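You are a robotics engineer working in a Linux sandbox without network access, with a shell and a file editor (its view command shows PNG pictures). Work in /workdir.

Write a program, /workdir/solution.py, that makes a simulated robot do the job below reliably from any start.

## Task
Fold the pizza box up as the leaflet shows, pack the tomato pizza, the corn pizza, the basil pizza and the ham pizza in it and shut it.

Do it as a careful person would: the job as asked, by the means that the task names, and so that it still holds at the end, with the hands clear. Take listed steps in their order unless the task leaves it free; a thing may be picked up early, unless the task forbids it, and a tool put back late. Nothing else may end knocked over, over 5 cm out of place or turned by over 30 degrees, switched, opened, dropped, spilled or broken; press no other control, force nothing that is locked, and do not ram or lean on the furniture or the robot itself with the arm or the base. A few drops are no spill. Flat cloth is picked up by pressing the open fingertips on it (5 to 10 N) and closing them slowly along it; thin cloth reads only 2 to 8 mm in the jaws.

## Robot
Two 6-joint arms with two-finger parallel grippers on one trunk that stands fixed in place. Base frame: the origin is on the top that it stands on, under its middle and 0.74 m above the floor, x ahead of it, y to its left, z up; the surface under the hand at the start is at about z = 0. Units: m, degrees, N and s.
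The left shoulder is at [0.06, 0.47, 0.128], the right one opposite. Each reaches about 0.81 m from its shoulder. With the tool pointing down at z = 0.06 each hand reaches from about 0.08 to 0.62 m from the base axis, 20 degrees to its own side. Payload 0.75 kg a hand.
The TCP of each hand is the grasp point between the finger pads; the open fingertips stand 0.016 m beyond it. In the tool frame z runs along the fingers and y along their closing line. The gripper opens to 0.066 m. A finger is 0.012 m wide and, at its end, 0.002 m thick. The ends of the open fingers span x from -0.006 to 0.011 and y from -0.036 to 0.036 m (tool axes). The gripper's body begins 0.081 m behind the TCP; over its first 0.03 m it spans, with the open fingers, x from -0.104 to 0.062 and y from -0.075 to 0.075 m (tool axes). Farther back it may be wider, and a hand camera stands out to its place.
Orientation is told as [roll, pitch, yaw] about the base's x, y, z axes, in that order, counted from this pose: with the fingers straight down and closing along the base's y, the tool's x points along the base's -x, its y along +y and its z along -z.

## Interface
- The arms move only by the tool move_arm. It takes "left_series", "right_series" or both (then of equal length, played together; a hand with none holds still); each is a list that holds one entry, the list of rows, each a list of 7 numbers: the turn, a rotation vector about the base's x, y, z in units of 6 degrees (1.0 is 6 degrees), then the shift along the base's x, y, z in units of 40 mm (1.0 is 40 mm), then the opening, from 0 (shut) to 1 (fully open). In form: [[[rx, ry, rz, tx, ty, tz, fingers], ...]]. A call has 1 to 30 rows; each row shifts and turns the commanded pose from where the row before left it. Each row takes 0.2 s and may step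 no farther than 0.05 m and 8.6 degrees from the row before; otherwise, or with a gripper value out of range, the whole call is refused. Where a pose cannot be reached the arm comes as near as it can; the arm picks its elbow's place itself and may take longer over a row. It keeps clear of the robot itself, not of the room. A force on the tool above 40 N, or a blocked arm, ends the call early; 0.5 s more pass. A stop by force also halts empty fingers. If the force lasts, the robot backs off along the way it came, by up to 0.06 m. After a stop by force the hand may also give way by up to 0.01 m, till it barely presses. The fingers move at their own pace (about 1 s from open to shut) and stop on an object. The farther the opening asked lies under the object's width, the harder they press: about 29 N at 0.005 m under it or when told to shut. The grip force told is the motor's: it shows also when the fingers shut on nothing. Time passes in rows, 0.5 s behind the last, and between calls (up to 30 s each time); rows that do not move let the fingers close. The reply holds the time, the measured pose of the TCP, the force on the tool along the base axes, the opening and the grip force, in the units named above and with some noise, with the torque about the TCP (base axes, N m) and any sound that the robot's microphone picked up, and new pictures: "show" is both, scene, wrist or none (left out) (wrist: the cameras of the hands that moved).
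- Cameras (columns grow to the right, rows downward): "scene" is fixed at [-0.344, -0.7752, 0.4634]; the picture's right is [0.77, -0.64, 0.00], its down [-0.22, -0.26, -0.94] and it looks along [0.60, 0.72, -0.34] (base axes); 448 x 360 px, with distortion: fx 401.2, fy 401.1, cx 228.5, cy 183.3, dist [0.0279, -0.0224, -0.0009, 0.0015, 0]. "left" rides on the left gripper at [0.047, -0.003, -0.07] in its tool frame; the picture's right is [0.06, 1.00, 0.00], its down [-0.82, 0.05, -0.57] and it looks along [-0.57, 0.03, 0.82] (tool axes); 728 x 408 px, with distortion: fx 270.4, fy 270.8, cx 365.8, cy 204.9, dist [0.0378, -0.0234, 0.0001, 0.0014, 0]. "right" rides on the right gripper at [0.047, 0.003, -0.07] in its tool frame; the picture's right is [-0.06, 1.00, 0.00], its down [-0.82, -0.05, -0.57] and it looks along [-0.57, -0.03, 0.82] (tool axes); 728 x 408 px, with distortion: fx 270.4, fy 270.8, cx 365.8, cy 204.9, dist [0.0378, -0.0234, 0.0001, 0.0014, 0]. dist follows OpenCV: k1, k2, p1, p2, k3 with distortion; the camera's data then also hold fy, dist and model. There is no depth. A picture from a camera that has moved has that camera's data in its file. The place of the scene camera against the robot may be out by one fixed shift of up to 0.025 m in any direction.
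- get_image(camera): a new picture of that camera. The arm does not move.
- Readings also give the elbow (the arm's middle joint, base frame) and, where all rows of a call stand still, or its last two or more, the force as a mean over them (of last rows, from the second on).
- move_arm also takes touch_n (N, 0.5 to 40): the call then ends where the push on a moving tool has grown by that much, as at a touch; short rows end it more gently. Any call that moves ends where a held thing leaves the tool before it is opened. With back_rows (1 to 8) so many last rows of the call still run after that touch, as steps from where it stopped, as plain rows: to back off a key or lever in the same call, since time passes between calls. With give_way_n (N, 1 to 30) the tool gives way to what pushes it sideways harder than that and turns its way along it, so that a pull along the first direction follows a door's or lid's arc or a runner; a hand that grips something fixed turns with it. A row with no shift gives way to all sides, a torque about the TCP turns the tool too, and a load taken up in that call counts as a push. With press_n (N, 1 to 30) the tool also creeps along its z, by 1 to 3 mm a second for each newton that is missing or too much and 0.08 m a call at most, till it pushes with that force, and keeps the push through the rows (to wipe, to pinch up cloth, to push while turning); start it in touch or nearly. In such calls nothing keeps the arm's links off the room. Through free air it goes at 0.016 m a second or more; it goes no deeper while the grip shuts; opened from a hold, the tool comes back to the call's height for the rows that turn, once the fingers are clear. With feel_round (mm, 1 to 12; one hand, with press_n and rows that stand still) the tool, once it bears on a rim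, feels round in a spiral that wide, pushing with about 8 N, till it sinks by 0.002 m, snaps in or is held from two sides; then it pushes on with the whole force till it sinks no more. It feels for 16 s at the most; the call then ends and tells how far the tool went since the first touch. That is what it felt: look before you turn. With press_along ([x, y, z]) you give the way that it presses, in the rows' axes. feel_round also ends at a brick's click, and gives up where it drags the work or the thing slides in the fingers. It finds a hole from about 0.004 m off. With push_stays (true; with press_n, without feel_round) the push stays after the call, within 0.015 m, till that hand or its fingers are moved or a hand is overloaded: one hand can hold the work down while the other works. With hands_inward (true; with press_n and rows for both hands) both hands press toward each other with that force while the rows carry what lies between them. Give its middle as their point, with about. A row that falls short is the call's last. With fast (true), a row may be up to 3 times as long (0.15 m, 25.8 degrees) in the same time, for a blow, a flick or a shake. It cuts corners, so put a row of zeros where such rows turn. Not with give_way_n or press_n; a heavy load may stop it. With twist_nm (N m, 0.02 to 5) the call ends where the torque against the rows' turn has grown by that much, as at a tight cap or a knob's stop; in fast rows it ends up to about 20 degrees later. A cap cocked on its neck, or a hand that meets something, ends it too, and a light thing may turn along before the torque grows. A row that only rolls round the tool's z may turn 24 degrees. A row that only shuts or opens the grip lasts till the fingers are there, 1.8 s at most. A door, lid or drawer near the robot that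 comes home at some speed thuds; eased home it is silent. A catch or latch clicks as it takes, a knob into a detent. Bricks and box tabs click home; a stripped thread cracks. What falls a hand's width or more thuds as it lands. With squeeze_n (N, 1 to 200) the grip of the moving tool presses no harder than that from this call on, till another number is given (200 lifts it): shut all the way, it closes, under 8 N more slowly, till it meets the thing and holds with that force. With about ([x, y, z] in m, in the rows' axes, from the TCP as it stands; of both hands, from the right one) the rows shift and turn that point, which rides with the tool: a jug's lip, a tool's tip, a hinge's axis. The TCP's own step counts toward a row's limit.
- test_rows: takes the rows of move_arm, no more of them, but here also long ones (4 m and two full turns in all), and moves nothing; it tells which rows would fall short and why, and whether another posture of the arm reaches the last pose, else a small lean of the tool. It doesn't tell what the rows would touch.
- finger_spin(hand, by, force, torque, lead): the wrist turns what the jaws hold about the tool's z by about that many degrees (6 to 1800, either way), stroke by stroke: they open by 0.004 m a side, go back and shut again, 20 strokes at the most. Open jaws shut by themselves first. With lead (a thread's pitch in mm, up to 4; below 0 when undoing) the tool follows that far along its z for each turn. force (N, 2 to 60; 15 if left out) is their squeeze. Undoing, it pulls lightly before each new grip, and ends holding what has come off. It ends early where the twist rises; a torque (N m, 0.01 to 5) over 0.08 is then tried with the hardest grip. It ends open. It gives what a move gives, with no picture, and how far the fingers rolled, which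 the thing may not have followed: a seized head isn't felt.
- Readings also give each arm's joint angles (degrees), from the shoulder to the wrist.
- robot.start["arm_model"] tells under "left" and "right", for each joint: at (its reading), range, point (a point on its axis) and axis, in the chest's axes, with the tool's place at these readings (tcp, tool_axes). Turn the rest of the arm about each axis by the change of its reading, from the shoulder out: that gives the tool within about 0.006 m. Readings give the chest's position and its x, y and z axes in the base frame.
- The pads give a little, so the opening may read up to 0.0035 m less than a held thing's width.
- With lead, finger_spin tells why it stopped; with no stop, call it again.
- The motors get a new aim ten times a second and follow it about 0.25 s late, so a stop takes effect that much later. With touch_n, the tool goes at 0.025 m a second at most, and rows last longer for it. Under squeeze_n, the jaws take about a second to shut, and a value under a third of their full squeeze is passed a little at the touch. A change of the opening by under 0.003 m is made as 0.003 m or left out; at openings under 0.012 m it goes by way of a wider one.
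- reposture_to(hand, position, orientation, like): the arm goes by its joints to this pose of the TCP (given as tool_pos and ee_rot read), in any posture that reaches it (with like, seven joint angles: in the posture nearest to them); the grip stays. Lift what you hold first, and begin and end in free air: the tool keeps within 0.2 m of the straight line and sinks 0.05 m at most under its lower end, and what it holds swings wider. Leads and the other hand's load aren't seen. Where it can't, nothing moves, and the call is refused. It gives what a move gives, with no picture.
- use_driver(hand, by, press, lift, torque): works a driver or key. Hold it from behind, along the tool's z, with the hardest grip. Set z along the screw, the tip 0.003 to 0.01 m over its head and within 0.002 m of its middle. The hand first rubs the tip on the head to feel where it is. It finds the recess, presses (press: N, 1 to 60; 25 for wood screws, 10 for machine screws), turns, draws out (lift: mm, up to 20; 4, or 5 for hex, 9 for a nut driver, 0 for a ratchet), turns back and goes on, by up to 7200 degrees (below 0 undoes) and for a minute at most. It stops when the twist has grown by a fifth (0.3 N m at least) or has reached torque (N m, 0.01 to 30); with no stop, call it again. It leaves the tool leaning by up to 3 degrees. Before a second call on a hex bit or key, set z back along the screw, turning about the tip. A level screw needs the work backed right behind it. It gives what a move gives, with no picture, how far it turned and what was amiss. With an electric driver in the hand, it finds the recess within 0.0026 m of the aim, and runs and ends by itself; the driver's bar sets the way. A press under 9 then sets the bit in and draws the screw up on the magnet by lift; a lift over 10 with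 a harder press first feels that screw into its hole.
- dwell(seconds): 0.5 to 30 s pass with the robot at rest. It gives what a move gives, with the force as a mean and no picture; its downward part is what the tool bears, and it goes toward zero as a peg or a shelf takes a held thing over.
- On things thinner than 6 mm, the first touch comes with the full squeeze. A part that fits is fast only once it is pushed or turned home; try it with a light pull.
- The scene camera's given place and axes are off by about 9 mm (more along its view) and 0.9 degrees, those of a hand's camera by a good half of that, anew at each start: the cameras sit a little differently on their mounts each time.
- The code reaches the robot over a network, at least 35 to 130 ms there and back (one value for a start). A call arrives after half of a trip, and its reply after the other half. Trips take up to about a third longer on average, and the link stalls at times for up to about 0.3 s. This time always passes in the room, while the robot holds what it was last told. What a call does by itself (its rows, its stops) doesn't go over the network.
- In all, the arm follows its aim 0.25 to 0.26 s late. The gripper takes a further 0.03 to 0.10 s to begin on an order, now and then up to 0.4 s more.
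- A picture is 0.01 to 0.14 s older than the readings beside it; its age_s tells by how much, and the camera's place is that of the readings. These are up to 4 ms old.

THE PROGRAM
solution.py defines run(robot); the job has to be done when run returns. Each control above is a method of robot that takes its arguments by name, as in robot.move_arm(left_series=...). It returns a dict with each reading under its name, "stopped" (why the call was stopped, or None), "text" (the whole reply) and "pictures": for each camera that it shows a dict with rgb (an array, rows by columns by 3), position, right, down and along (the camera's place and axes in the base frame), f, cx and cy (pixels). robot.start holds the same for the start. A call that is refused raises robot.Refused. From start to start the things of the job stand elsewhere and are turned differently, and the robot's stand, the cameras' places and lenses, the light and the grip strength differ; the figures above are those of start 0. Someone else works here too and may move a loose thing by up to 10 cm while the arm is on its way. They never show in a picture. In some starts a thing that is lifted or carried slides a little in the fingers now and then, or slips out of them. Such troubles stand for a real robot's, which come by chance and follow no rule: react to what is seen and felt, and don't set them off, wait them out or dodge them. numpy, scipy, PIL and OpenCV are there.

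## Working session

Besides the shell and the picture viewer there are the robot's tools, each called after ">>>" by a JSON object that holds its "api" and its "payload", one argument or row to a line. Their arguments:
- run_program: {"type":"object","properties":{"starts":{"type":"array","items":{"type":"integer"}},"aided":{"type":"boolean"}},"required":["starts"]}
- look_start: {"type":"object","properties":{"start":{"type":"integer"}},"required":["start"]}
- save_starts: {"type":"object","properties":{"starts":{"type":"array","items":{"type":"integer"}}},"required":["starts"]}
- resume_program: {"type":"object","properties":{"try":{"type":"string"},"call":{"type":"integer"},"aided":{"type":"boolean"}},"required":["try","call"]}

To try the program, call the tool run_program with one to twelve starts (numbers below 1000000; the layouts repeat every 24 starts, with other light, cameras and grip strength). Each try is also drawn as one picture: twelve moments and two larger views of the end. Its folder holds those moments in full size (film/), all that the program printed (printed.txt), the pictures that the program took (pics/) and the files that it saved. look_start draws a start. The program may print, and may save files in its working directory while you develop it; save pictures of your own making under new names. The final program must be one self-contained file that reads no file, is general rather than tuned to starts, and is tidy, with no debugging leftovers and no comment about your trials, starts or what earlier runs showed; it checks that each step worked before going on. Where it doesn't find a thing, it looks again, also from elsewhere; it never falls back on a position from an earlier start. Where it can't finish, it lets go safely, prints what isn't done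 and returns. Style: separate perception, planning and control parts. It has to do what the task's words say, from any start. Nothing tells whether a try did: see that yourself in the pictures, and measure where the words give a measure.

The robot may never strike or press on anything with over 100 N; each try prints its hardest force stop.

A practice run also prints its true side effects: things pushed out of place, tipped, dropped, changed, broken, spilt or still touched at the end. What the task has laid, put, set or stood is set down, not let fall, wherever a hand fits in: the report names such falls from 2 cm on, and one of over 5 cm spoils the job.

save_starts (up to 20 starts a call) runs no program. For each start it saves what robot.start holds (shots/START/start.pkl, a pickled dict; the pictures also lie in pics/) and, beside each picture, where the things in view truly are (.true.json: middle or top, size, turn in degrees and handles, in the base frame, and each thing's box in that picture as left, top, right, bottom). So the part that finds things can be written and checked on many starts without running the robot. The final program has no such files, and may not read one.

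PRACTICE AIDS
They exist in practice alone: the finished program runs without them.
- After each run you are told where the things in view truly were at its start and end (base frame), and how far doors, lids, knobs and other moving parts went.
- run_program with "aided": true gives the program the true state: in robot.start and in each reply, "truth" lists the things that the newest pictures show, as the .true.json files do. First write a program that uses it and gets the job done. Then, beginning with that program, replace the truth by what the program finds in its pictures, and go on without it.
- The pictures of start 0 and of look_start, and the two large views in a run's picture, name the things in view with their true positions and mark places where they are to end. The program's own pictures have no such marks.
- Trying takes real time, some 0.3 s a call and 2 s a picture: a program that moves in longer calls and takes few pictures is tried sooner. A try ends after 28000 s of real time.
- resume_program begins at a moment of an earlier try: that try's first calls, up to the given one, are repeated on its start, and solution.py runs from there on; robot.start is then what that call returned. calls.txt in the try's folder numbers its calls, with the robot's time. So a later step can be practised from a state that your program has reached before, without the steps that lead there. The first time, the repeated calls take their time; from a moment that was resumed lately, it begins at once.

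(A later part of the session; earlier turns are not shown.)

>>> {"api": "run_program", "payload": {
  "starts": [200,201,202,203,204,205,206,207,208,209,210,211],
  "aided": false
}}

```text
start 200: the program ran to its end; ended at 1661 s after 713 calls; force stops 1, the hardest at 40 N; side effects: none; picture: runs/109_start200/film.png
truly, at the start (base frame, m): pizza box middle [0.188, -0.023, 0.002], turned -176.0 degrees; tomato pizza middle [0.212, 0.225, 0.021], turned 90.0 degrees; pizza box inside top [0.188, -0.025, 0.003], turned -176.0 degrees; corn pizza middle [0.216, 0.319, 0.021], turned 173.0 degrees; basil pizza middle [0.112, 0.324, 0.021], turned -91.0 degrees; ham pizza middle [0.108, 0.23, 0.021], turned -6.0 degrees; pizza box lid flap middle [0.212, -0.358, 0.002], turned to 0.0 degrees (shut 90.0, open 0.0); pizza box left lid wing middle [0.306, -0.247, 0.002], turned to 0.0 degrees (shut 90.0, open 0.0); pizza box lid middle [0.204, -0.251, 0.002], turned to 0.0 degrees (shut 90.0, open 0.0); wooden serving board middle [0.162, 0.275, 0.006], turned 87.0 degrees; pizza box left back ear middle [0.307, -0.131, 0.002], turned to 0.0 degrees (shut 90.0, open 0.0); pizza box right lid wing middle [0.103, -0.262, 0.002], turned to 0.0 degrees (shut 90.0, open 0.0); pizza box back wall middle [0.196, -0.14, 0.002], turned to -0.0 degrees (shut 90.0, open 0.0); pizza box inner wall middle [0.175, 0.149, 0.002], turned to 0.0 degrees (shut 90.0, open 0.0); pizza box left front ear middle [0.29, 0.102, 0.002], turned to -0.0 degrees (shut 90.0, open 0.0)
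truly, at the end (base frame, m): pizza box middle [0.186, -0.019, 0.002], turned -180.0 degrees; tomato pizza middle [0.158, -0.062, 0.012], turned 90.0 degrees; pizza box inside top [0.186, -0.021, 0.003], turned -180.0 degrees; corn pizza middle [0.224, -0.045, 0.012], turned 1.0 degrees; basil pizza middle [0.21, 0.022, 0.012], turned -89.0 degrees; ham pizza middle [0.14, 0.009, 0.012], turned 90.0 degrees; wooden serving board middle [0.162, 0.275, 0.006], turned 87.0 degrees; pizza box left back ear middle [0.245, -0.107, 0.027], turned to 89.6 degrees (shut 90.0, open 0.0); pizza box back wall middle [0.187, -0.111, 0.027], turned to 89.6 degrees (shut 90.0, open 0.0); pizza box right back ear middle [0.128, -0.108, 0.027], turned to 89.6 degrees (shut 90.0, open 0.0); pizza box wall top middle [0.186, 0.069, 0.052], turned to 90.3 degrees (shut 90.0, open 0.0); pizza box front wall middle [0.186, 0.073, 0.027], turned to 89.4 degrees (shut 90.0, open 0.0); pizza box inner wall middle [0.186, 0.065, 0.027], turned to 88.9 degrees (shut 90.0, open 0.0); pizza box lid flap middle [0.186, 0.062, 0.024], turned to 87.5 degrees (shut 90.0, open 0.0); pizza box lid middle [0.186, -0.025, 0.048], turned to 92.6 degrees (shut 90.0, open 0.0); pizza box left side middle [0.273, -0.019, 0.027], turned to 89.5 degrees (shut 90.0, open 0.0)
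truly, parts that move: pizza box lid flap turns from 90 (shut) to 0 (open) degrees: 0 at the start, 0 to 144 on the way, 87.5 at the end; pizza box left lid wing turns from 90 (shut) to 0 (open) degrees: 0 at the start, 0 to 152.3 on the way, 89.8 at the end; pizza box lid turns from 90 (shut) to 0 (open) degrees: 0 at the start, -1.1 to 92.6 on the way, 92.6 at the end; pizza box left back ear turns from 90 (shut) to 0 (open) degrees: 0 at the start, -27.8 to 152.9 on the way, 89.6 at the end; pizza box right lid wing turns from 90 (shut) to 0 (open) degrees: 0 at the start, 0 to 150.1 on the way, 88.2 at the end; pizza box back wall turns from 90 (shut) to 0 (open) degrees: -0 at the start, -0.9 to 90.5 on the way, 89.6 at the end; pizza box inner wall turns from 90 (shut) to 0 (open) degrees: 0 at the start, -0.1 to 136.5 on the way, 88.9 at the end; pizza box left front ear turns from 90 (shut) to 0 (open) degrees: -0 at the start, -27.6 to 152.9 on the way, 89.6 at the end
The box is folded, holds the four pizzas and is shut.

start 201: the program ran to its end; ended at 1568 s after 707 calls; force stops 1, the hardest at 40 N; side effects: none; picture: runs/109_start201/film.png
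truly, at the start (base frame, m): pizza box middle [0.211, 0.094, 0.002], turned 5.0 degrees; tomato pizza middle [0.128, -0.196, 0.021], turned -91.0 degrees; pizza box inside top [0.211, 0.096, 0.003], turned 5.0 degrees; corn pizza middle [0.121, -0.29, 0.021], turned -8.0 degrees; basil pizza middle [0.224, -0.298, 0.021], turned 88.0 degrees; ham pizza middle [0.232, -0.204, 0.021], turned 173.0 degrees; pizza box right lid wing middle [0.293, 0.333, 0.002], turned to 0.0 degrees (shut 90.0, open 0.0); pizza box lid flap middle [0.184, 0.428, 0.002], turned to 0.0 degrees (shut 90.0, open 0.0); pizza box lid middle [0.192, 0.322, 0.002], turned to 0.0 degrees (shut 90.0, open 0.0); pizza box right back ear middle [0.313, 0.219, 0.002], turned to 0.0 degrees (shut 90.0, open 0.0); wooden serving board middle [0.176, -0.247, 0.006], turned -94.0 degrees; leaflet middle [0.453, 0.116, 0.133], turned -86.0 degrees; pizza box back wall middle [0.202, 0.211, 0.002], turned to -0.0 degrees (shut 90.0, open 0.0); pizza box left lid wing middle [0.091, 0.317, 0.002], turned to 0.0 degrees (shut 90.0, open 0.0); pizza box right side middle [0.323, 0.103, 0.002], turned to 0.0 degrees (shut 90.0, open 0.0)
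truly, at the end (base frame, m): wooden serving board middle [0.176, -0.247, 0.006], turned -94.0 degrees; pizza box back wall middle [0.199, 0.107, 0.027], turned to 87.5 degrees (shut 90.0, open 0.0); pizza box wall top middle [0.201, -0.074, 0.052], turned to 86.9 degrees (shut 90.0, open 0.0); leaflet middle [0.453, 0.116, 0.133], turned -86.0 degrees; pizza box front wall middle [0.201, -0.078, 0.027], turned to 89.4 degrees (shut 90.0, open 0.0); pizza box inner wall middle [0.201, -0.071, 0.027], turned to 92.3 degrees (shut 90.0, open 0.0); pizza box lid flap middle [0.201, -0.066, 0.031], turned to 87.1 degrees (shut 90.0, open 0.0); pizza box lid middle [0.2, 0.021, 0.051], turned to 92.5 degrees (shut 90.0, open 0.0); pizza box right lid wing middle [0.282, 0.019, 0.032], turned to 89.1 degrees (shut 90.0, open 0.0); pizza box right side middle [0.287, 0.015, 0.027], turned to 89.5 degrees (shut 90.0, open 0.0); pizza box left lid wing middle [0.118, 0.017, 0.032], turned to 89.5 degrees (shut 90.0, open 0.0); pizza box left side middle [0.113, 0.013, 0.027], turned to 89.5 degrees (shut 90.0, open 0.0)
truly, parts that move: pizza box right lid wing turns from 90 (shut) to 0 (open) degrees: 0 at the start, 0 to 150.9 on the way, 89.1 at the end; pizza box lid flap turns from 90 (shut) to 0 (open) degrees: 0 at the start, 0 to 143.1 on the way, 87.1 at the end; pizza box lid turns from 90 (shut) to 0 (open) degrees: 0 at the start, -0.7 to 92.5 on the way, 92.5 at the end; pizza box right back ear turns from 90 (shut) to 0 (open) degrees: 0 at the start, -31.8 to 154 on the way, 89.5 at the end; pizza box back wall turns from 90 (shut) to 0 (open) degrees: -0 at the start, -1 to 90.6 on the way, 87.5 at the end; pizza box left lid wing turns from 90 (shut)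 to 0 (open) degrees: 0 at the start, 0 to 152.8 on the way, 89.5 at the end; pizza box right side turns from 90 (shut) to 0 (open) degrees: 0 at the start, 0 to 149.2 on the way, 89.5 at the end; pizza box left back ear turns from 90 (shut) to 0 (open) degrees: 0 at the start, -57.6 to 153.3 on the way, 89.4 at the end
The box is folded, holds the four pizzas and is shut.

start 202: the program ran to its end; ended at 1577 s after 699 calls; force stops 0; side effects: none; picture: runs/109_start202/film.png
truly, at the start (base frame, m): pizza box middle [0.209, -0.129, 0.002], turned 164.0 degrees; tomato pizza middle [0.251, 0.177, 0.021], turned 72.0 degrees; pizza box inside top [0.209, -0.13, 0.003], turned 164.0 degrees; corn pizza middle [0.285, 0.265, 0.021], turned 155.0 degrees; basil pizza middle [0.187, 0.303, 0.021], turned -109.0 degrees; ham pizza middle [0.154, 0.215, 0.021], turned -24.0 degrees; pizza box left lid wing middle [0.242, -0.38, 0.002], turned to 0.0 degrees (shut 90.0, open 0.0); pizza box left back ear middle [0.284, -0.272, 0.002], turned to 0.0 degrees (shut 90.0, open 0.0); pizza box lid middle [0.145, -0.348, 0.002], turned to 0.0 degrees (shut 90.0, open 0.0); pizza box lid flap middle [0.116, -0.451, 0.002], turned to 0.0 degrees (shut 90.0, open 0.0); wooden serving board middle [0.219, 0.24, 0.006], turned 69.0 degrees; pizza box back wall middle [0.176, -0.241, 0.002], turned to -0.0 degrees (shut 90.0, open 0.0); pizza box left side middle [0.316, -0.16, 0.002], turned to 0.0 degrees (shut 90.0, open 0.0); pizza box right lid wing middle [0.047, -0.323, 0.002], turned to 0.0 degrees (shut 90.0, open 0.0)
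truly, at the end (base frame, m): pizza box middle [0.19, -0.019, 0.002], turned -179.0 degrees; tomato pizza middle [0.161, -0.06, 0.012], turned 1.0 degrees; corn pizza middle [0.229, -0.045, 0.012], turned 1.0 degrees; basil pizza middle [0.221, 0.02, 0.012], turned -179.0 degrees; ham pizza middle [0.154, 0.008, 0.012], turned 1.0 degrees; wooden serving board middle [0.219, 0.24, 0.006], turned 69.0 degrees; pizza box left back ear middle [0.25, -0.107, 0.027], turned to 89.5 degrees (shut 90.0, open 0.0); pizza box back wall middle [0.192, -0.111, 0.027], turned to 88.6 degrees (shut 90.0, open 0.0); pizza box wall top middle [0.189, 0.07, 0.052], turned to 87.0 degrees (shut 90.0, open 0.0); pizza box right back ear middle [0.133, -0.108, 0.027], turned to 90.9 degrees (shut 90.0, open 0.0); pizza box front wall middle [0.189, 0.073, 0.027], turned to 89.4 degrees (shut 90.0, open 0.0); pizza box inner wall middle [0.189, 0.066, 0.027], turned to 92.2 degrees (shut 90.0, open 0.0); pizza box lid flap middle [0.189, 0.062, 0.024], turned to 86.4 degrees (shut 90.0, open 0.0); pizza box lid middle [0.19, -0.025, 0.048], turned to 93.6 degrees (shut 90.0, open 0.0); pizza box left lid wing middle [0.273, -0.021, 0.029], turned to 89.1 degrees (shut 90.0, open 0.0); pizza box left side middle [0.277, -0.018, 0.027], turned to 89.7 degrees (shut 90.0, open 0.0)
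truly, parts that move: pizza box left lid wing turns from 90 (shut) to 0 (open) degrees: 0 at the start, 0 to 151.2 on the way, 89.1 at the end; pizza box left back ear turns from 90 (shut) to 0 (open) degrees: 0 at the start, -66.9 to 153.1 on the way, 89.5 at the end; pizza box lid turns from 90 (shut) to 0 (open) degrees: 0 at the start, -1 to 93.6 on the way, 93.6 at the end; pizza box lid flap turns from 90 (shut) to 0 (open) degrees: 0 at the start, 0 to 138.5 on the way, 86.4 at the end; pizza box back wall turns from 90 (shut) to 0 (open) degrees: -0 at the start, -0.5 to 90.5 on the way, 88.6 at the end; pizza box left side turns from 90 (shut) to 0 (open) degrees: 0 at the start, 0 to 157.1 on the way, 89.7 at the end; pizza box right lid wing turns from 90 (shut) to 0 (open) degrees: 0 at the start, 0 to 145.2 on the way, 87.9 at the end; pizza box inner wall turns from 90 (shut) to 0 (open) degrees: 0 at the start, -0.1 to 143.4 on the way, 92.2 at the end
The box is folded, holds the four pizzas and is shut.

start 203: the program ran to its end; ended at 1685 s after 770 calls; force stops 0; side effects: none; picture: runs/109_start203/film.png
truly, at the start (base frame, m): pizza box middle [0.158, -0.061, 0.002], turned -180.0 degrees; tomato pizza middle [0.22, 0.215, 0.021], turned 98.0 degrees; pizza box inside top [0.158, -0.062, 0.003], turned -180.0 degrees; corn pizza middle [0.212, 0.308, 0.021], turned -179.0 degrees; basil pizza middle [0.108, 0.299, 0.021], turned -83.0 degrees; ham pizza middle [0.116, 0.205, 0.021], turned 2.0 degrees; pizza box left lid wing middle [0.261, -0.292, 0.002], turned to 0.0 degrees (shut 90.0, open 0.0); pizza box lid flap middle [0.159, -0.396, 0.002], turned to 0.0 degrees (shut 90.0, open 0.0); wooden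 serving board middle [0.164, 0.257, 0.006], turned 95.0 degrees; pizza box lid middle [0.159, -0.289, 0.002], turned to 0.0 degrees (shut 90.0, open 0.0); pizza box left back ear middle [0.27, -0.177, 0.002], turned to 0.0 degrees (shut 90.0, open 0.0); pizza box back wall middle [0.159, -0.178, 0.002], turned to -0.0 degrees (shut 90.0, open 0.0); pizza box right lid wing middle [0.058, -0.293, 0.002], turned to 0.0 degrees (shut 90.0, open 0.0)
truly, at the end (base frame, m): pizza box middle [0.193, -0.015, 0.002], turned 178.0 degrees; tomato pizza middle [0.161, -0.058, 0.012], turned 89.0 degrees; corn pizza middle [0.226, -0.046, 0.012], turned 89.0 degrees; basil pizza middle [0.218, 0.02, 0.011], turned -91.0 degrees; ham pizza middle [0.154, 0.013, 0.012], turned 89.0 degrees; wooden serving board middle [0.164, 0.257, 0.006], turned 95.0 degrees; pizza box left back ear middle [0.25, -0.105, 0.027], turned to 90.1 degrees (shut 90.0, open 0.0); pizza box back wall middle [0.191, -0.107, 0.027], turned to 89.2 degrees (shut 90.0, open 0.0); pizza box wall top middle [0.196, 0.074, 0.052], turned to 89.6 degrees (shut 90.0, open 0.0); pizza box right back ear middle [0.132, -0.101, 0.027], turned to 90.1 degrees (shut 90.0, open 0.0); pizza box front wall middle [0.196, 0.077, 0.027], turned to 89.4 degrees (shut 90.0, open 0.0); pizza box inner wall middle [0.196, 0.07, 0.027], turned to 89.6 degrees (shut 90.0, open 0.0); pizza box lid flap middle [0.196, 0.066, 0.024], turned to 87.1 degrees (shut 90.0, open 0.0); pizza box lid middle [0.193, -0.021, 0.048], turned to 93.0 degrees (shut 90.0, open 0.0); pizza box left lid wing middle [0.276, -0.02, 0.029], turned to 87.9 degrees (shut 90.0, open 0.0); pizza box left side middle [0.28, -0.017, 0.027], turned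 to 89.5 degrees (shut 90.0, open 0.0)
truly, parts that move: pizza box left lid wing turns from 90 (shut) to 0 (open) degrees: 0 at the start, 0 to 151.5 on the way, 87.9 at the end; pizza box lid flap turns from 90 (shut) to 0 (open) degrees: 0 at the start, 0 to 137.5 on the way, 87.1 at the end; pizza box lid turns from 90 (shut) to 0 (open) degrees: 0 at the start, -0.8 to 93 on the way, 93 at the end; pizza box left back ear turns from 90 (shut) to 0 (open) degrees: 0 at the start, -39 to 153 on the way, 90.1 at the end; pizza box back wall turns from 90 (shut) to 0 (open) degrees: -0 at the start, -1.1 to 90.5 on the way, 89.2 at the end; pizza box right lid wing turns from 90 (shut) to 0 (open) degrees: 0 at the start, 0 to 154.6 on the way, 89.1 at the end; pizza box inner wall turns from 90 (shut) to 0 (open) degrees: 0 at the start, -0.1 to 141.5 on the way, 89.6 at the end; pizza box wall top turns from 90 (shut) to 0 (open) degrees: -0 at the start, -0.2 to 93.8 on the way, 89.6 at the end
The box is folded, holds the four pizzas and is shut.

start 204: the program ran to its end; ended at 1640 s after 713 calls; force stops 1, the hardest at 40 N; side effects: none; picture: runs/109_start204/film.png
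truly, at the start (base frame, m): pizza box middle [0.195, -0.087, 0.002], turned 160.0 degrees; tomato pizza middle [0.191, 0.211, 0.021], turned 85.0 degrees; pizza box inside top [0.194, -0.088, 0.003], turned 160.0 degrees; corn pizza middle [0.205, 0.304, 0.021], turned 168.0 degrees; basil pizza middle [0.102, 0.318, 0.021], turned -96.0 degrees; ham pizza middle [0.088, 0.225, 0.021], turned -11.0 degrees; pizza box left lid wing middle [0.211, -0.339, 0.002], turned to 0.0 degrees (shut 90.0, open 0.0); wooden serving board middle [0.147, 0.264, 0.006], turned 82.0 degrees; pizza box left back ear middle [0.26, -0.234, 0.002], turned to 0.0 degrees (shut 90.0, open 0.0); pizza box lid flap middle [0.08, -0.401, 0.002], turned to 0.0 degrees (shut 90.0, open 0.0); pizza box lid middle [0.116, -0.301, 0.002], turned to 0.0 degrees (shut 90.0, open 0.0); pizza box inner wall middle [0.254, 0.076, 0.002], turned to 0.0 degrees (shut 90.0, open 0.0); pizza box wall top middle [0.245, 0.05, 0.002], turned to -0.0 degrees (shut 90.0, open 0.0); pizza box left side middle [0.3, -0.125, 0.002], turned to 0.0 degrees (shut 90.0, open 0.0); pizza box back wall middle [0.155, -0.196, 0.002], turned to -0.0 degrees (shut 90.0, open 0.0); pizza box front wall middle [0.235, 0.023, 0.002], turned to -0.0 degrees (shut 90.0, open 0.0)
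truly, at the end (base frame, m): pizza box middle [0.195, -0.019, 0.002], turned 180.0 degrees; tomato pizza middle [0.164, -0.062, 0.012], turned 90.0 degrees; corn pizza middle [0.229, -0.048, 0.012], turned 0.0 degrees; basil pizza middle [0.218, 0.017, 0.012], turned -90.0 degrees; ham pizza middle [0.153, 0.006, 0.012], turned 90.0 degrees; wooden serving board middle [0.146, 0.264, 0.006], turned 82.0 degrees; pizza box left back ear middle [0.253, -0.108, 0.027], turned to 89.6 degrees (shut 90.0, open 0.0); pizza box back wall middle [0.195, -0.111, 0.027], turned to 89.9 degrees (shut 90.0, open 0.0); pizza box wall top middle [0.196, 0.069, 0.052], turned to 89.4 degrees (shut 90.0, open 0.0); pizza box right back ear middle [0.136, -0.107, 0.027], turned to 89.6 degrees (shut 90.0, open 0.0); pizza box front wall middle [0.196, 0.073, 0.027], turned to 89.4 degrees (shut 90.0, open 0.0); pizza box inner wall middle [0.196, 0.065, 0.027], turned to 89.8 degrees (shut 90.0, open 0.0); pizza box lid flap middle [0.196, 0.062, 0.024], turned to 87.9 degrees (shut 90.0, open 0.0); pizza box lid middle [0.195, -0.024, 0.048], turned to 92.3 degrees (shut 90.0, open 0.0); pizza box left lid wing middle [0.278, -0.022, 0.029], turned to 87.9 degrees (shut 90.0, open 0.0); pizza box left side middle [0.282, -0.02, 0.027], turned to 89.5 degrees (shut 90.0, open 0.0)
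truly, parts that move: pizza box left lid wing turns from 90 (shut) to 0 (open) degrees: 0 at the start, 0 to 149.7 on the way, 87.9 at the end; pizza box left back ear turns from 90 (shut) to 0 (open) degrees: 0 at the start, -38.6 to 154.4 on the way, 89.6 at the end; pizza box lid flap turns from 90 (shut) to 0 (open) degrees: 0 at the start, 0 to 145.1 on the way, 87.9 at the end; pizza box lid turns from 90 (shut) to 0 (open) degrees: 0 at the start, -0.9 to 92.3 on the way, 92.3 at the end; pizza box inner wall turns from 90 (shut) to 0 (open) degrees: 0 at the start, -0.1 to 143.8 on the way, 89.8 at the end; pizza box wall top turns from 90 (shut) to 0 (open) degrees: -0 at the start, -0.4 to 93 on the way, 89.4 at the end; pizza box left side turns from 90 (shut) to 0 (open) degrees: 0 at the start, 0 to 151 on the way, 89.5 at the end; pizza box back wall turns from 90 (shut) to 0 (open) degrees: -0 at the start, -1.3 to 90.5 on the way, 89.9 at the end
The box is folded, holds the four pizzas and is shut.

start 205: the program ran to its end; ended at 1614 s after 717 calls; force stops 0; side effects: none; picture: runs/109_start205/film.png
truly, at the start (base frame, m): pizza box middle [0.181, -0.107, 0.002], turned -174.0 degrees; tomato pizza middle [0.2, 0.217, 0.021], turned 111.0 degrees; pizza box inside top [0.182, -0.109, 0.003], turned -174.0 degrees; corn pizza middle [0.171, 0.307, 0.021], turned -166.0 degrees; basil pizza middle [0.072, 0.274, 0.021], turned -70.0 degrees; ham pizza middle [0.102, 0.185, 0.021], turned 15.0 degrees; pizza box left lid wing middle [0.306, -0.327, 0.002], turned to 0.0 degrees (shut 90.0, open 0.0); pizza box lid flap middle [0.215, -0.44, 0.002], turned to 0.0 degrees (shut 90.0, open 0.0); pizza box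 lid middle [0.205, -0.334, 0.002], turned to 0.0 degrees (shut 90.0, open 0.0); pizza box left back ear middle [0.304, -0.211, 0.002], turned to 0.0 degrees (shut 90.0, open 0.0); pizza box right lid wing middle [0.104, -0.348, 0.002], turned to 0.0 degrees (shut 90.0, open 0.0); pizza box back wall middle [0.193, -0.223, 0.002], turned to -0.0 degrees (shut 90.0, open 0.0); wooden serving board middle [0.136, 0.246, 0.006], turned 108.0 degrees; pizza box left side middle [0.293, -0.096, 0.002], turned to 0.0 degrees (shut 90.0, open 0.0); pizza box right back ear middle [0.082, -0.234, 0.002], turned to 0.0 degrees (shut 90.0, open 0.0)
truly, at the end (base frame, m): pizza box middle [0.194, -0.019, 0.002], turned 179.0 degrees; tomato pizza middle [0.161, -0.063, 0.012], turned 89.0 degrees; corn pizza middle [0.228, -0.047, 0.012], turned 89.0 degrees; basil pizza middle [0.221, 0.02, 0.012], turned -91.0 degrees; ham pizza middle [0.15, 0.01, 0.012], turned 88.0 degrees; wooden serving board middle [0.136, 0.246, 0.006], turned 108.0 degrees; pizza box left back ear middle [0.251, -0.108, 0.027], turned to 89.4 degrees (shut 90.0, open 0.0); pizza box back wall middle [0.192, -0.111, 0.027], turned to 87.5 degrees (shut 90.0, open 0.0); pizza box wall top middle [0.195, 0.07, 0.052], turned to 89.9 degrees (shut 90.0, open 0.0); pizza box right back ear middle [0.133, -0.106, 0.027], turned to 89.4 degrees (shut 90.0, open 0.0); pizza box front wall middle [0.195, 0.073, 0.027], turned to 89.4 degrees (shut 90.0, open 0.0); pizza box inner wall middle [0.195, 0.066, 0.027], turned to 89.3 degrees (shut 90.0, open 0.0); pizza box lid flap middle [0.195, 0.062, 0.03], turned to 86.8 degrees (shut 90.0, open 0.0); pizza box lid middle [0.194, -0.026, 0.051], turned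 to 92.9 degrees (shut 90.0, open 0.0); pizza box left lid wing middle [0.276, -0.024, 0.031], turned to 89.8 degrees (shut 90.0, open 0.0); pizza box left side middle [0.28, -0.02, 0.027], turned to 89.5 degrees (shut 90.0, open 0.0)
truly, parts that move: pizza box left lid wing turns from 90 (shut) to 0 (open) degrees: 0 at the start, 0 to 154.1 on the way, 89.8 at the end; pizza box lid flap turns from 90 (shut) to 0 (open) degrees: 0 at the start, 0 to 136.6 on the way, 86.8 at the end; pizza box lid turns from 90 (shut) to 0 (open) degrees: 0 at the start, -0.6 to 92.9 on the way, 92.9 at the end; pizza box left back ear turns from 90 (shut) to 0 (open) degrees: 0 at the start, -65.9 to 152 on the way, 89.4 at the end; pizza box right lid wing turns from 90 (shut) to 0 (open) degrees: 0 at the start, 0 to 150.7 on the way, 88.2 at the end; pizza box back wall turns from 90 (shut) to 0 (open) degrees: -0 at the start, -0.9 to 90.5 on the way, 87.5 at the end; pizza box left side turns from 90 (shut) to 0 (open) degrees: 0 at the start, 0 to 157.1 on the way, 89.5 at the end; pizza box right back ear turns from 90 (shut) to 0 (open) degrees: 0 at the start, -69.3 to 152.7 on the way, 89.4 at the end
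The box is folded, holds the four pizzas and is shut.

start 206: the program ran to its end; ended at 1620 s after 720 calls; force stops 0; side effects: none; picture: runs/109_start206/film.png
truly, at the start (base frame, m): pizza box middle [0.166, 0.123, 0.002], turned -1.0 degrees; tomato pizza middle [0.082, -0.191, 0.021], turned -94.0 degrees; pizza box inside top [0.166, 0.125, 0.003], turned -1.0 degrees; corn pizza middle [0.072, -0.284, 0.021], turned -11.0 degrees; basil pizza middle [0.175, -0.296, 0.021], turned 85.0 degrees; ham pizza middle [0.186, -0.203, 0.021], turned 170.0 degrees; pizza box right front ear middle [0.276, 0.005, 0.002], turned to -0.0 degrees (shut 90.0, open 0.0); pizza box front wall middle [0.164, 0.006, 0.002], turned to -0.0 degrees (shut 90.0, open 0.0); pizza box right side middle [0.277, 0.122, 0.002], turned to 0.0 degrees (shut 90.0, open 0.0); pizza box wall top middle [0.164, -0.022, 0.002], turned to -0.0 degrees (shut 90.0, open 0.0); pizza box inner wall middle [0.164, -0.05, 0.002], turned to 0.0 degrees (shut 90.0, open 0.0); leaflet middle [0.489, 0.089, 0.133], turned -89.0 degrees; pizza box left front ear middle [0.053, 0.007, 0.002], turned to -0.0 degrees (shut 90.0, open 0.0); pizza box right back ear middle [0.278, 0.238, 0.002], turned to 0.0 degrees (shut 90.0, open 0.0); pizza box left side middle [0.054, 0.124, 0.002], turned to 0.0 degrees (shut 90.0, open 0.0); pizza box back wall middle [0.167, 0.24, 0.002], turned to -0.0 degrees (shut 90.0, open 0.0)
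truly, at the end (base frame, m): wooden serving board middle [0.129, -0.243, 0.006], turned -97.0 degrees; pizza box back wall middle [0.193, 0.115, 0.027], turned to 88.9 degrees (shut 90.0, open 0.0); pizza box wall top middle [0.193, -0.066, 0.052], turned to 90.8 degrees (shut 90.0, open 0.0); pizza box front wall middle [0.193, -0.069, 0.027], turned to 89.4 degrees (shut 90.0, open 0.0); pizza box inner wall middle [0.193, -0.062, 0.027], turned to 88.4 degrees (shut 90.0, open 0.0); pizza box lid middle [0.193, 0.029, 0.048], turned to 93.3 degrees (shut 90.0, open 0.0); leaflet middle [0.489, 0.089, 0.133], turned -89.0 degrees; pizza box right lid wing middle [0.276, 0.026, 0.029], turned to 87.9 degrees (shut 90.0, open 0.0); pizza box right side middle [0.28, 0.023, 0.027], turned to 89.6 degrees (shut 90.0, open 0.0); pizza box left lid wing middle [0.11, 0.026, 0.029], turned to 88.3 degrees (shut 90.0, open 0.0); pizza box left side middle [0.106, 0.023, 0.027], turned to 89.6 degrees (shut 90.0, open 0.0)
truly, parts that move: pizza box right front ear turns from 90 (shut) to 0 (open) degrees: -0 at the start, -63.7 to 152.5 on the way, 89.6 at the end; pizza box front wall turns from 90 (shut) to 0 (open) degrees: -0 at the start, -0.2 to 90.6 on the way, 89.4 at the end; pizza box right side turns from 90 (shut) to 0 (open) degrees: 0 at the start, 0 to 156.6 on the way, 89.6 at the end; pizza box wall top turns from 90 (shut) to 0 (open) degrees: -0 at the start, -0.5 to 93.9 on the way, 90.8 at the end; pizza box inner wall turns from 90 (shut) to 0 (open) degrees: 0 at the start, -0.1 to 138.2 on the way, 88.4 at the end; pizza box left front ear turns from 90 (shut) to 0 (open) degrees: -0 at the start, -63.8 to 152.1 on the way, 89.6 at the end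; pizza box right back ear turns from 90 (shut) to 0 (open) degrees: 0 at the start, -63.7 to 153 on the way, 91 at the end; pizza box left side turns from 90 (shut) to 0 (open) degrees: 0 at the start, 0 to 156.5 on the way, 89.6 at the end
The box is folded, holds the four pizzas and is shut.

start 207: the program ran to its end; ended at 1575 s after 688 calls; force stops 0; side effects: none; picture: runs/109_start207/film.png
truly, at the start (base frame, m): pizza box middle [0.21, 0.125, 0.002], turned 0.0 degrees; tomato pizza middle [0.146, -0.195, 0.021], turned -76.0 degrees; pizza box inside top [0.21, 0.127, 0.003], turned 0.0 degrees; corn pizza middle [0.164, -0.288, 0.021], turned 7.0 degrees; basil pizza middle [0.266, -0.267, 0.021], turned 103.0 degrees; ham pizza middle [0.248, -0.175, 0.021], turned -172.0 degrees; pizza box right front ear middle [0.321, 0.007, 0.002], turned to -0.0 degrees (shut 90.0, open 0.0); pizza box front wall middle [0.21, 0.008, 0.002], turned to -0.0 degrees (shut 90.0, open 0.0); pizza box wall top middle [0.21, -0.02, 0.002], turned to -0.0 degrees (shut 90.0, open 0.0); pizza box inner wall middle [0.21, -0.048, 0.002], turned to 0.0 degrees (shut 90.0, open 0.0); leaflet middle [0.472, 0.074, 0.133], turned -88.0 degrees; pizza box right side middle [0.322, 0.125, 0.002], turned to 0.0 degrees (shut 90.0, open 0.0); pizza box left front ear middle [0.098, 0.008, 0.002], turned to -0.0 degrees (shut 90.0, open 0.0); wooden serving board middle [0.206, -0.231, 0.006], turned -79.0 degrees; pizza box left side middle [0.099, 0.125, 0.002], turned to 0.0 degrees (shut 90.0, open 0.0); pizza box right back ear middle [0.322, 0.241, 0.002], turned to 0.0 degrees (shut 90.0, open 0.0)
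truly, at the end (base frame, m): wooden serving board middle [0.206, -0.231, 0.006], turned -79.0 degrees; pizza box back wall middle [0.189, 0.111, 0.027], turned to 89.7 degrees (shut 90.0, open 0.0); pizza box wall top middle [0.188, -0.069, 0.052], turned to 90.7 degrees (shut 90.0, open 0.0); pizza box front wall middle [0.188, -0.073, 0.027], turned to 89.4 degrees (shut 90.0, open 0.0); pizza box inner wall middle [0.188, -0.065, 0.027], turned to 88.5 degrees (shut 90.0, open 0.0); pizza box lid middle [0.188, 0.025, 0.048], turned to 92.5 degrees (shut 90.0, open 0.0); leaflet middle [0.472, 0.074, 0.133], turned -88.0 degrees; pizza box right lid wing middle [0.271, 0.021, 0.029], turned to 88.1 degrees (shut 90.0, open 0.0); pizza box right side middle [0.275, 0.019, 0.027], turned to 89.5 degrees (shut 90.0, open 0.0); pizza box left lid wing middle [0.105, 0.023, 0.029], turned to 87.9 degrees (shut 90.0, open 0.0); pizza box left side middle [0.101, 0.02, 0.027], turned to 89.5 degrees (shut 90.0, open 0.0)
truly, parts that move: pizza box right front ear turns from 90 (shut) to 0 (open) degrees: -0 at the start, -48.6 to 151.7 on the way, 89.6 at the end; pizza box front wall turns from 90 (shut) to 0 (open) degrees: -0 at the start, -0.2 to 90.6 on the way, 89.4 at the end; pizza box wall top turns from 90 (shut) to 0 (open) degrees: -0 at the start, -0.3 to 93.9 on the way, 90.7 at the end; pizza box inner wall turns from 90 (shut) to 0 (open) degrees: 0 at the start, -0.1 to 135.6 on the way, 88.5 at the end; pizza box right side turns from 90 (shut) to 0 (open) degrees: 0 at the start, 0 to 154 on the way, 89.5 at the end; pizza box left front ear turns from 90 (shut) to 0 (open) degrees: -0 at the start, -60.1 to 152.4 on the way, 89.6 at the end;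 pizza box left side turns from 90 (shut) to 0 (open) degrees: 0 at the start, 0 to 155.2 on the way, 89.5 at the end; pizza box right back ear turns from 90 (shut) to 0 (open) degrees: 0 at the start, -48.7 to 153.6 on the way, 89.7 at the end
The box is folded, holds the four pizzas and is shut.

start 208: the program ran to its end; ended at 1629 s after 728 calls; force stops 1, the hardest at 40 N; side effects: none; picture: runs/109_start208/film.png
truly, at the start (base frame, m): pizza box middle [0.173, 0.124, 0.002], turned -19.0 degrees; tomato pizza middle [0.069, -0.206, 0.021], turned -72.0 degrees; pizza box inside top [0.174, 0.126, 0.003], turned -19.0 degrees; corn pizza middle [0.093, -0.297, 0.021], turned 11.0 degrees; basil pizza middle [0.194, -0.27, 0.021], turned 107.0 degrees; ham pizza middle [0.17, -0.179, 0.021], turned -168.0 degrees; pizza box right front ear middle [0.24, -0.024, 0.002], turned to -0.0 degrees (shut 90.0, open 0.0); pizza box right side middle [0.279, 0.087, 0.002], turned to 0.0 degrees (shut 90.0, open 0.0); leaflet middle [0.445, 0.125, 0.133], turned -102.0 degrees; pizza box front wall middle [0.135, 0.014, 0.002], turned to -0.0 degrees (shut 90.0, open 0.0); pizza box wall top middle [0.125, -0.013, 0.002], turned to -0.0 degrees (shut 90.0, open 0.0); pizza box inner wall middle [0.116, -0.039, 0.002], turned to 0.0 degrees (shut 90.0, open 0.0); pizza box right back ear middle [0.317, 0.197, 0.002], turned to 0.0 degrees (shut 90.0, open 0.0); pizza box back wall middle [0.212, 0.234, 0.002], turned to -0.0 degrees (shut 90.0, open 0.0); pizza box left side middle [0.068, 0.161, 0.002], turned to 0.0 degrees (shut 90.0, open 0.0); wooden serving board middle [0.132, -0.238, 0.006], turned -75.0 degrees
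truly, at the end (base frame, m): wooden serving board middle [0.132, -0.238, 0.006], turned -75.0 degrees; pizza box back wall middle [0.198, 0.112, 0.027], turned to 88.2 degrees (shut 90.0, open 0.0); leaflet middle [0.449, 0.123, 0.133], turned -103.0 degrees; pizza box wall top middle [0.196, -0.069, 0.052], turned to 90.5 degrees (shut 90.0, open 0.0); pizza box front wall middle [0.196, -0.072, 0.027], turned to 89.4 degrees (shut 90.0, open 0.0); pizza box inner wall middle [0.196, -0.065, 0.027], turned to 88.7 degrees (shut 90.0, open 0.0); pizza box lid middle [0.197, 0.026, 0.048], turned to 94.0 degrees (shut 90.0, open 0.0); pizza box right lid wing middle [0.28, 0.023, 0.029], turned to 87.9 degrees (shut 90.0, open 0.0); pizza box right side middle [0.284, 0.019, 0.027], turned to 89.6 degrees (shut 90.0, open 0.0); pizza box left lid wing middle [0.115, 0.025, 0.029], turned to 88.1 degrees (shut 90.0, open 0.0); pizza box left side middle [0.111, 0.021, 0.027], turned to 89.6 degrees (shut 90.0, open 0.0)
truly, parts that move: pizza box right front ear turns from 90 (shut) to 0 (open) degrees: -0 at the start, -31.5 to 152 on the way, 89.6 at the end; pizza box right side turns from 90 (shut) to 0 (open) degrees: 0 at the start, 0 to 149.2 on the way, 89.6 at the end; pizza box front wall turns from 90 (shut) to 0 (open) degrees: -0 at the start, -0.2 to 90.8 on the way, 89.4 at the end; pizza box wall top turns from 90 (shut) to 0 (open) degrees: -0 at the start, -1.2 to 94.3 on the way, 90.5 at the end; pizza box inner wall turns from 90 (shut) to 0 (open) degrees: 0 at the start, -0.1 to 139.2 on the way, 88.7 at the end; pizza box right back ear turns from 90 (shut) to 0 (open) degrees: 0 at the start, -32 to 153.2 on the way, 89.5 at the end; pizza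 box back wall turns from 90 (shut) to 0 (open) degrees: -0 at the start, -1.2 to 90.6 on the way, 88.2 at the end; pizza box left side turns from 90 (shut) to 0 (open) degrees: 0 at the start, 0 to 156.5 on the way, 89.6 at the end
The box is folded, holds the four pizzas and is shut.

start 209: the program ran to its end; ended at 1656 s after 766 calls; force stops 1, the hardest at 40 N; side effects: pizza ham broken; picture: runs/109_start209/film.png
truly, at the start (base frame, m): pizza box middle [0.158, 0.129, 0.002], turned -9.0 degrees; tomato pizza middle [0.147, -0.221, 0.021], turned -63.0 degrees; corn pizza middle [0.185, -0.307, 0.021], turned 20.0 degrees; basil pizza middle [0.28, -0.265, 0.021], turned 116.0 degrees; ham pizza middle [0.243, -0.179, 0.021], turned -159.0 degrees; pizza box right front ear middle [0.251, -0.004, 0.002], turned to -0.0 degrees (shut 90.0, open 0.0); pizza box right side middle [0.269, 0.112, 0.002], turned to 0.0 degrees (shut 90.0, open 0.0); leaflet middle [0.436, 0.24, 0.133], turned -92.0 degrees; pizza box right back ear middle [0.286, 0.227, 0.002], turned to 0.0 degrees (shut 90.0, open 0.0); pizza box front wall middle [0.141, 0.013, 0.002], turned to -0.0 degrees (shut 90.0, open 0.0); pizza box wall top middle [0.136, -0.015, 0.002], turned to -0.0 degrees (shut 90.0, open 0.0); pizza box inner wall middle [0.132, -0.042, 0.002], turned to 0.0 degrees (shut 90.0, open 0.0); pizza box back wall middle [0.176, 0.244, 0.002], turned to -0.0 degrees (shut 90.0, open 0.0); wooden serving board middle [0.214, -0.243, 0.006], turned -66.0 degrees; pizza box right lid wing middle [0.293, 0.343, 0.002], turned to 0.0 degrees (shut 90.0, open 0.0); pizza box left side middle [0.048, 0.146, 0.002], turned to 0.0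 degrees (shut 90.0, open 0.0)
truly, at the end (base frame, m): wooden serving board middle [0.214, -0.243, 0.006], turned -66.0 degrees; leaflet middle [0.436, 0.24, 0.133], turned -92.0 degrees; pizza box back wall middle [0.195, 0.116, 0.027], turned to 87.5 degrees (shut 90.0, open 0.0); pizza box wall top middle [0.193, -0.065, 0.052], turned to 90.1 degrees (shut 90.0, open 0.0); pizza box front wall middle [0.193, -0.069, 0.027], turned to 89.4 degrees (shut 90.0, open 0.0); pizza box inner wall middle [0.193, -0.061, 0.027], turned to 89.1 degrees (shut 90.0, open 0.0); pizza box lid flap middle [0.193, -0.057, 0.03], turned to 86.9 degrees (shut 90.0, open 0.0); pizza box lid middle [0.194, 0.03, 0.051], turned to 92.8 degrees (shut 90.0, open 0.0); pizza box right lid wing middle [0.276, 0.026, 0.032], turned to 89.4 degrees (shut 90.0, open 0.0); pizza box right side middle [0.281, 0.022, 0.027], turned to 89.5 degrees (shut 90.0, open 0.0); pizza box left lid wing middle [0.112, 0.028, 0.032], turned to 89.6 degrees (shut 90.0, open 0.0); pizza box left side middle [0.107, 0.024, 0.027], turned to 89.5 degrees (shut 90.0, open 0.0)
truly, parts that move: pizza box right front ear turns from 90 (shut) to 0 (open) degrees: -0 at the start, -25.8 to 153.7 on the way, 89.6 at the end; pizza box right side turns from 90 (shut) to 0 (open) degrees: 0 at the start, -0.1 to 147.2 on the way, 89.5 at the end; pizza box right back ear turns from 90 (shut) to 0 (open) degrees: 0 at the start, -26.2 to 153.1 on the way, 89.4 at the end; pizza box front wall turns from 90 (shut) to 0 (open) degrees: -0 at the start, -0.2 to 90.7 on the way, 89.4 at the end; pizza box wall top turns from 90 (shut) to 0 (open) degrees: -0 at the start, -0.7 to 93.1 on the way, 90.1 at the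 end; pizza box inner wall turns from 90 (shut) to 0 (open) degrees: 0 at the start, -0.1 to 138.7 on the way, 89.1 at the end; pizza box back wall turns from 90 (shut) to 0 (open) degrees: -0 at the start, -1 to 90.5 on the way, 87.5 at the end; pizza box right lid wing turns from 90 (shut) to 0 (open) degrees: 0 at the start, 0 to 152.4 on the way, 89.4 at the end
The box is folded, holds the four pizzas and is shut.

start 210: the program ran to its end; ended at 1696 s after 762 calls; force stops 0; side effects: none; picture: runs/109_start210/film.png
truly, at the start (base frame, m): pizza box middle [0.179, 0.073, 0.002], turned 9.0 degrees; tomato pizza middle [0.021, -0.239, 0.021], turned -61.0 degrees; pizza box inside top [0.178, 0.074, 0.003], turned 9.0 degrees; corn pizza middle [0.062, -0.324, 0.021], turned 22.0 degrees; ham pizza middle [0.115, -0.194, 0.021], turned -157.0 degrees; pizza box right lid wing middle [0.241, 0.318, 0.002], turned to 0.0 degrees (shut 90.0, open 0.0); leaflet middle [0.485, 0.183, 0.133], turned -87.0 degrees; pizza box right back ear middle [0.27, 0.206, 0.002], turned to 0.0 degrees (shut 90.0, open 0.0); pizza box lid middle [0.141, 0.298, 0.002], turned to 0.0 degrees (shut 90.0, open 0.0); pizza box back wall middle [0.16, 0.188, 0.002], turned to -0.0 degrees (shut 90.0, open 0.0); wooden serving board middle [0.088, -0.259, 0.006], turned -64.0 degrees; pizza box right side middle [0.289, 0.091, 0.002], turned to 0.0 degrees (shut 90.0, open 0.0); pizza box left lid wing middle [0.041, 0.285, 0.002], turned to 0.0 degrees (shut 90.0, open 0.0)
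truly, at the end (base frame, m): wooden serving board middle [0.088, -0.26, 0.006], turned -64.0 degrees; pizza box back wall middle [0.193, 0.113, 0.027], turned to 89.6 degrees (shut 90.0, open 0.0); leaflet middle [0.485, 0.183, 0.133], turned -87.0 degrees; pizza box wall top middle [0.194, -0.068, 0.052], turned to 90.3 degrees (shut 90.0, open 0.0); pizza box front wall middle [0.194, -0.071, 0.027], turned to 89.4 degrees (shut 90.0, open 0.0); pizza box inner wall middle [0.194, -0.064, 0.027], turned to 88.9 degrees (shut 90.0, open 0.0); pizza box lid middle [0.194, 0.026, 0.048], turned to 92.5 degrees (shut 90.0, open 0.0); pizza box right lid wing middle [0.276, 0.024, 0.029], turned to 87.9 degrees (shut 90.0, open 0.0); pizza box right side middle [0.28, 0.021, 0.027], turned to 89.5 degrees (shut 90.0, open 0.0); pizza box left lid wing middle [0.112, 0.023, 0.029], turned to 91.9 degrees (shut 90.0, open 0.0); pizza box left side middle [0.107, 0.021, 0.027], turned to 89.5 degrees (shut 90.0, open 0.0)
truly, parts that move: pizza box right lid wing turns from 90 (shut) to 0 (open) degrees: 0 at the start, 0 to 149.5 on the way, 87.9 at the end; pizza box right back ear turns from 90 (shut) to 0 (open) degrees: 0 at the start, -71.9 to 152.7 on the way, 90 at the end; pizza box lid turns from 90 (shut) to 0 (open) degrees: 0 at the start, -0.8 to 92.5 on the way, 92.5 at the end; pizza box back wall turns from 90 (shut) to 0 (open) degrees: -0 at the start, -0.8 to 90.5 on the way, 89.6 at the end; pizza box right side turns from 90 (shut) to 0 (open) degrees: 0 at the start, 0 to 158.9 on the way, 89.5 at the end; pizza box left lid wing turns from 90 (shut) to 0 (open) degrees: 0 at the start, 0 to 154.9 on the way, 91.9 at the end; pizza box left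 side turns from 90 (shut) to 0 (open) degrees: 0 at the start, 0 to 155.9 on the way, 89.5 at the end; pizza box front wall turns from 90 (shut) to 0 (open) degrees: -0 at the start, -0.2 to 90.8 on the way, 89.4 at the end
The box is folded, holds the four pizzas and is shut.

start 211: the program ran to its end; ended at 1601 s after 709 calls; force stops 1, the hardest at 42 N; side effects: none; picture: runs/109_start211/film.png
truly, at the start (base frame, m): pizza box middle [0.186, -0.108, 0.002], turned -177.0 degrees; tomato pizza middle [0.101, 0.175, 0.021], turned 89.0 degrees; pizza box inside top [0.186, -0.11, 0.003], turned -177.0 degrees; corn pizza middle [0.108, 0.269, 0.021], turned 172.0 degrees; basil pizza middle [0.004, 0.276, 0.021], turned -92.0 degrees; ham pizza middle [-0.003, 0.183, 0.021], turned -7.0 degrees; pizza box left lid wing middle [0.3, -0.334, 0.002], turned to 0.0 degrees (shut 90.0, open 0.0); pizza box lid flap middle [0.205, -0.443, 0.002], turned to 0.0 degrees (shut 90.0, open 0.0); pizza box lid middle [0.199, -0.336, 0.002], turned to 0.0 degrees (shut 90.0, open 0.0); pizza box left back ear middle [0.304, -0.218, 0.002], turned to 0.0 degrees (shut 90.0, open 0.0); pizza box back wall middle [0.192, -0.225, 0.002], turned to -0.0 degrees (shut 90.0, open 0.0); pizza box right lid wing middle [0.097, -0.345, 0.002], turned to 0.0 degrees (shut 90.0, open 0.0); wooden serving board middle [0.052, 0.226, 0.006], turned 86.0 degrees; pizza box inner wall middle [0.176, 0.064, 0.002], turned to 0.0 degrees (shut 90.0, open 0.0); pizza box left front ear middle [0.291, 0.015, 0.002], turned to -0.0 degrees (shut 90.0, open 0.0); pizza box left side middle [0.297, -0.102, 0.002], turned to 0.0 degrees (shut 90.0, open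 0.0)
truly, at the end (base frame, m): pizza box middle [0.193, -0.014, 0.002], turned 180.0 degrees; tomato pizza middle [0.166, -0.061, 0.012], turned 90.0 degrees; corn pizza middle [0.23, -0.044, 0.012], turned 90.0 degrees; basil pizza middle [0.221, 0.022, 0.012], turned -90.0 degrees; ham pizza middle [0.154, 0.011, 0.012], turned -180.0 degrees; wooden serving board middle [0.052, 0.226, 0.006], turned 86.0 degrees; pizza box left back ear middle [0.251, -0.103, 0.027], turned to 89.6 degrees (shut 90.0, open 0.0); pizza box back wall middle [0.193, -0.106, 0.027], turned to 89.7 degrees (shut 90.0, open 0.0); pizza box wall top middle [0.193, 0.074, 0.052], turned to 89.2 degrees (shut 90.0, open 0.0); pizza box right back ear middle [0.134, -0.103, 0.027], turned to 89.6 degrees (shut 90.0, open 0.0); pizza box front wall middle [0.193, 0.078, 0.027], turned to 89.4 degrees (shut 90.0, open 0.0); pizza box inner wall middle [0.193, 0.07, 0.027], turned to 89.9 degrees (shut 90.0, open 0.0); pizza box lid flap middle [0.193, 0.067, 0.024], turned to 87.6 degrees (shut 90.0, open 0.0); pizza box lid middle [0.193, -0.02, 0.048], turned to 92.5 degrees (shut 90.0, open 0.0); pizza box left lid wing middle [0.275, -0.017, 0.029], turned to 89.2 degrees (shut 90.0, open 0.0); pizza box left side middle [0.279, -0.014, 0.027], turned to 89.5 degrees (shut 90.0, open 0.0)
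truly, parts that move: pizza box left lid wing turns from 90 (shut) to 0 (open) degrees: 0 at the start, 0 to 151.2 on the way, 89.2 at the end; pizza box lid flap turns from 90 (shut) to 0 (open) degrees: 0 at the start, 0 to 139.9 on the way, 87.6 at the end; pizza box lid turns from 90 (shut) to 0 (open) degrees: 0 at the start, -0.7 to 92.5 on the way, 92.5 at the end; pizza box left back ear turns from 90 (shut) to 0 (open) degrees: 0 at the start, -39.3 to 152.3 on the way, 89.6 at the end; pizza box back wall turns from 90 (shut) to 0 (open) degrees: -0 at the start, -0.9 to 90.6 on the way, 89.7 at the end; pizza box right lid wing turns from 90 (shut) to 0 (open) degrees: 0 at the start, 0 to 146.9 on the way, 87.9 at the end; pizza box inner wall turns from 90 (shut) to 0 (open) degrees: 0 at the start, -0.1 to 142.9 on the way, 89.9 at the end; pizza box left front ear turns from 90 (shut) to 0 (open) degrees: -0 at the start, -38.8 to 152.3 on the way, 89.6 at the end
The box is folded, holds the four pizzas and is shut.
```

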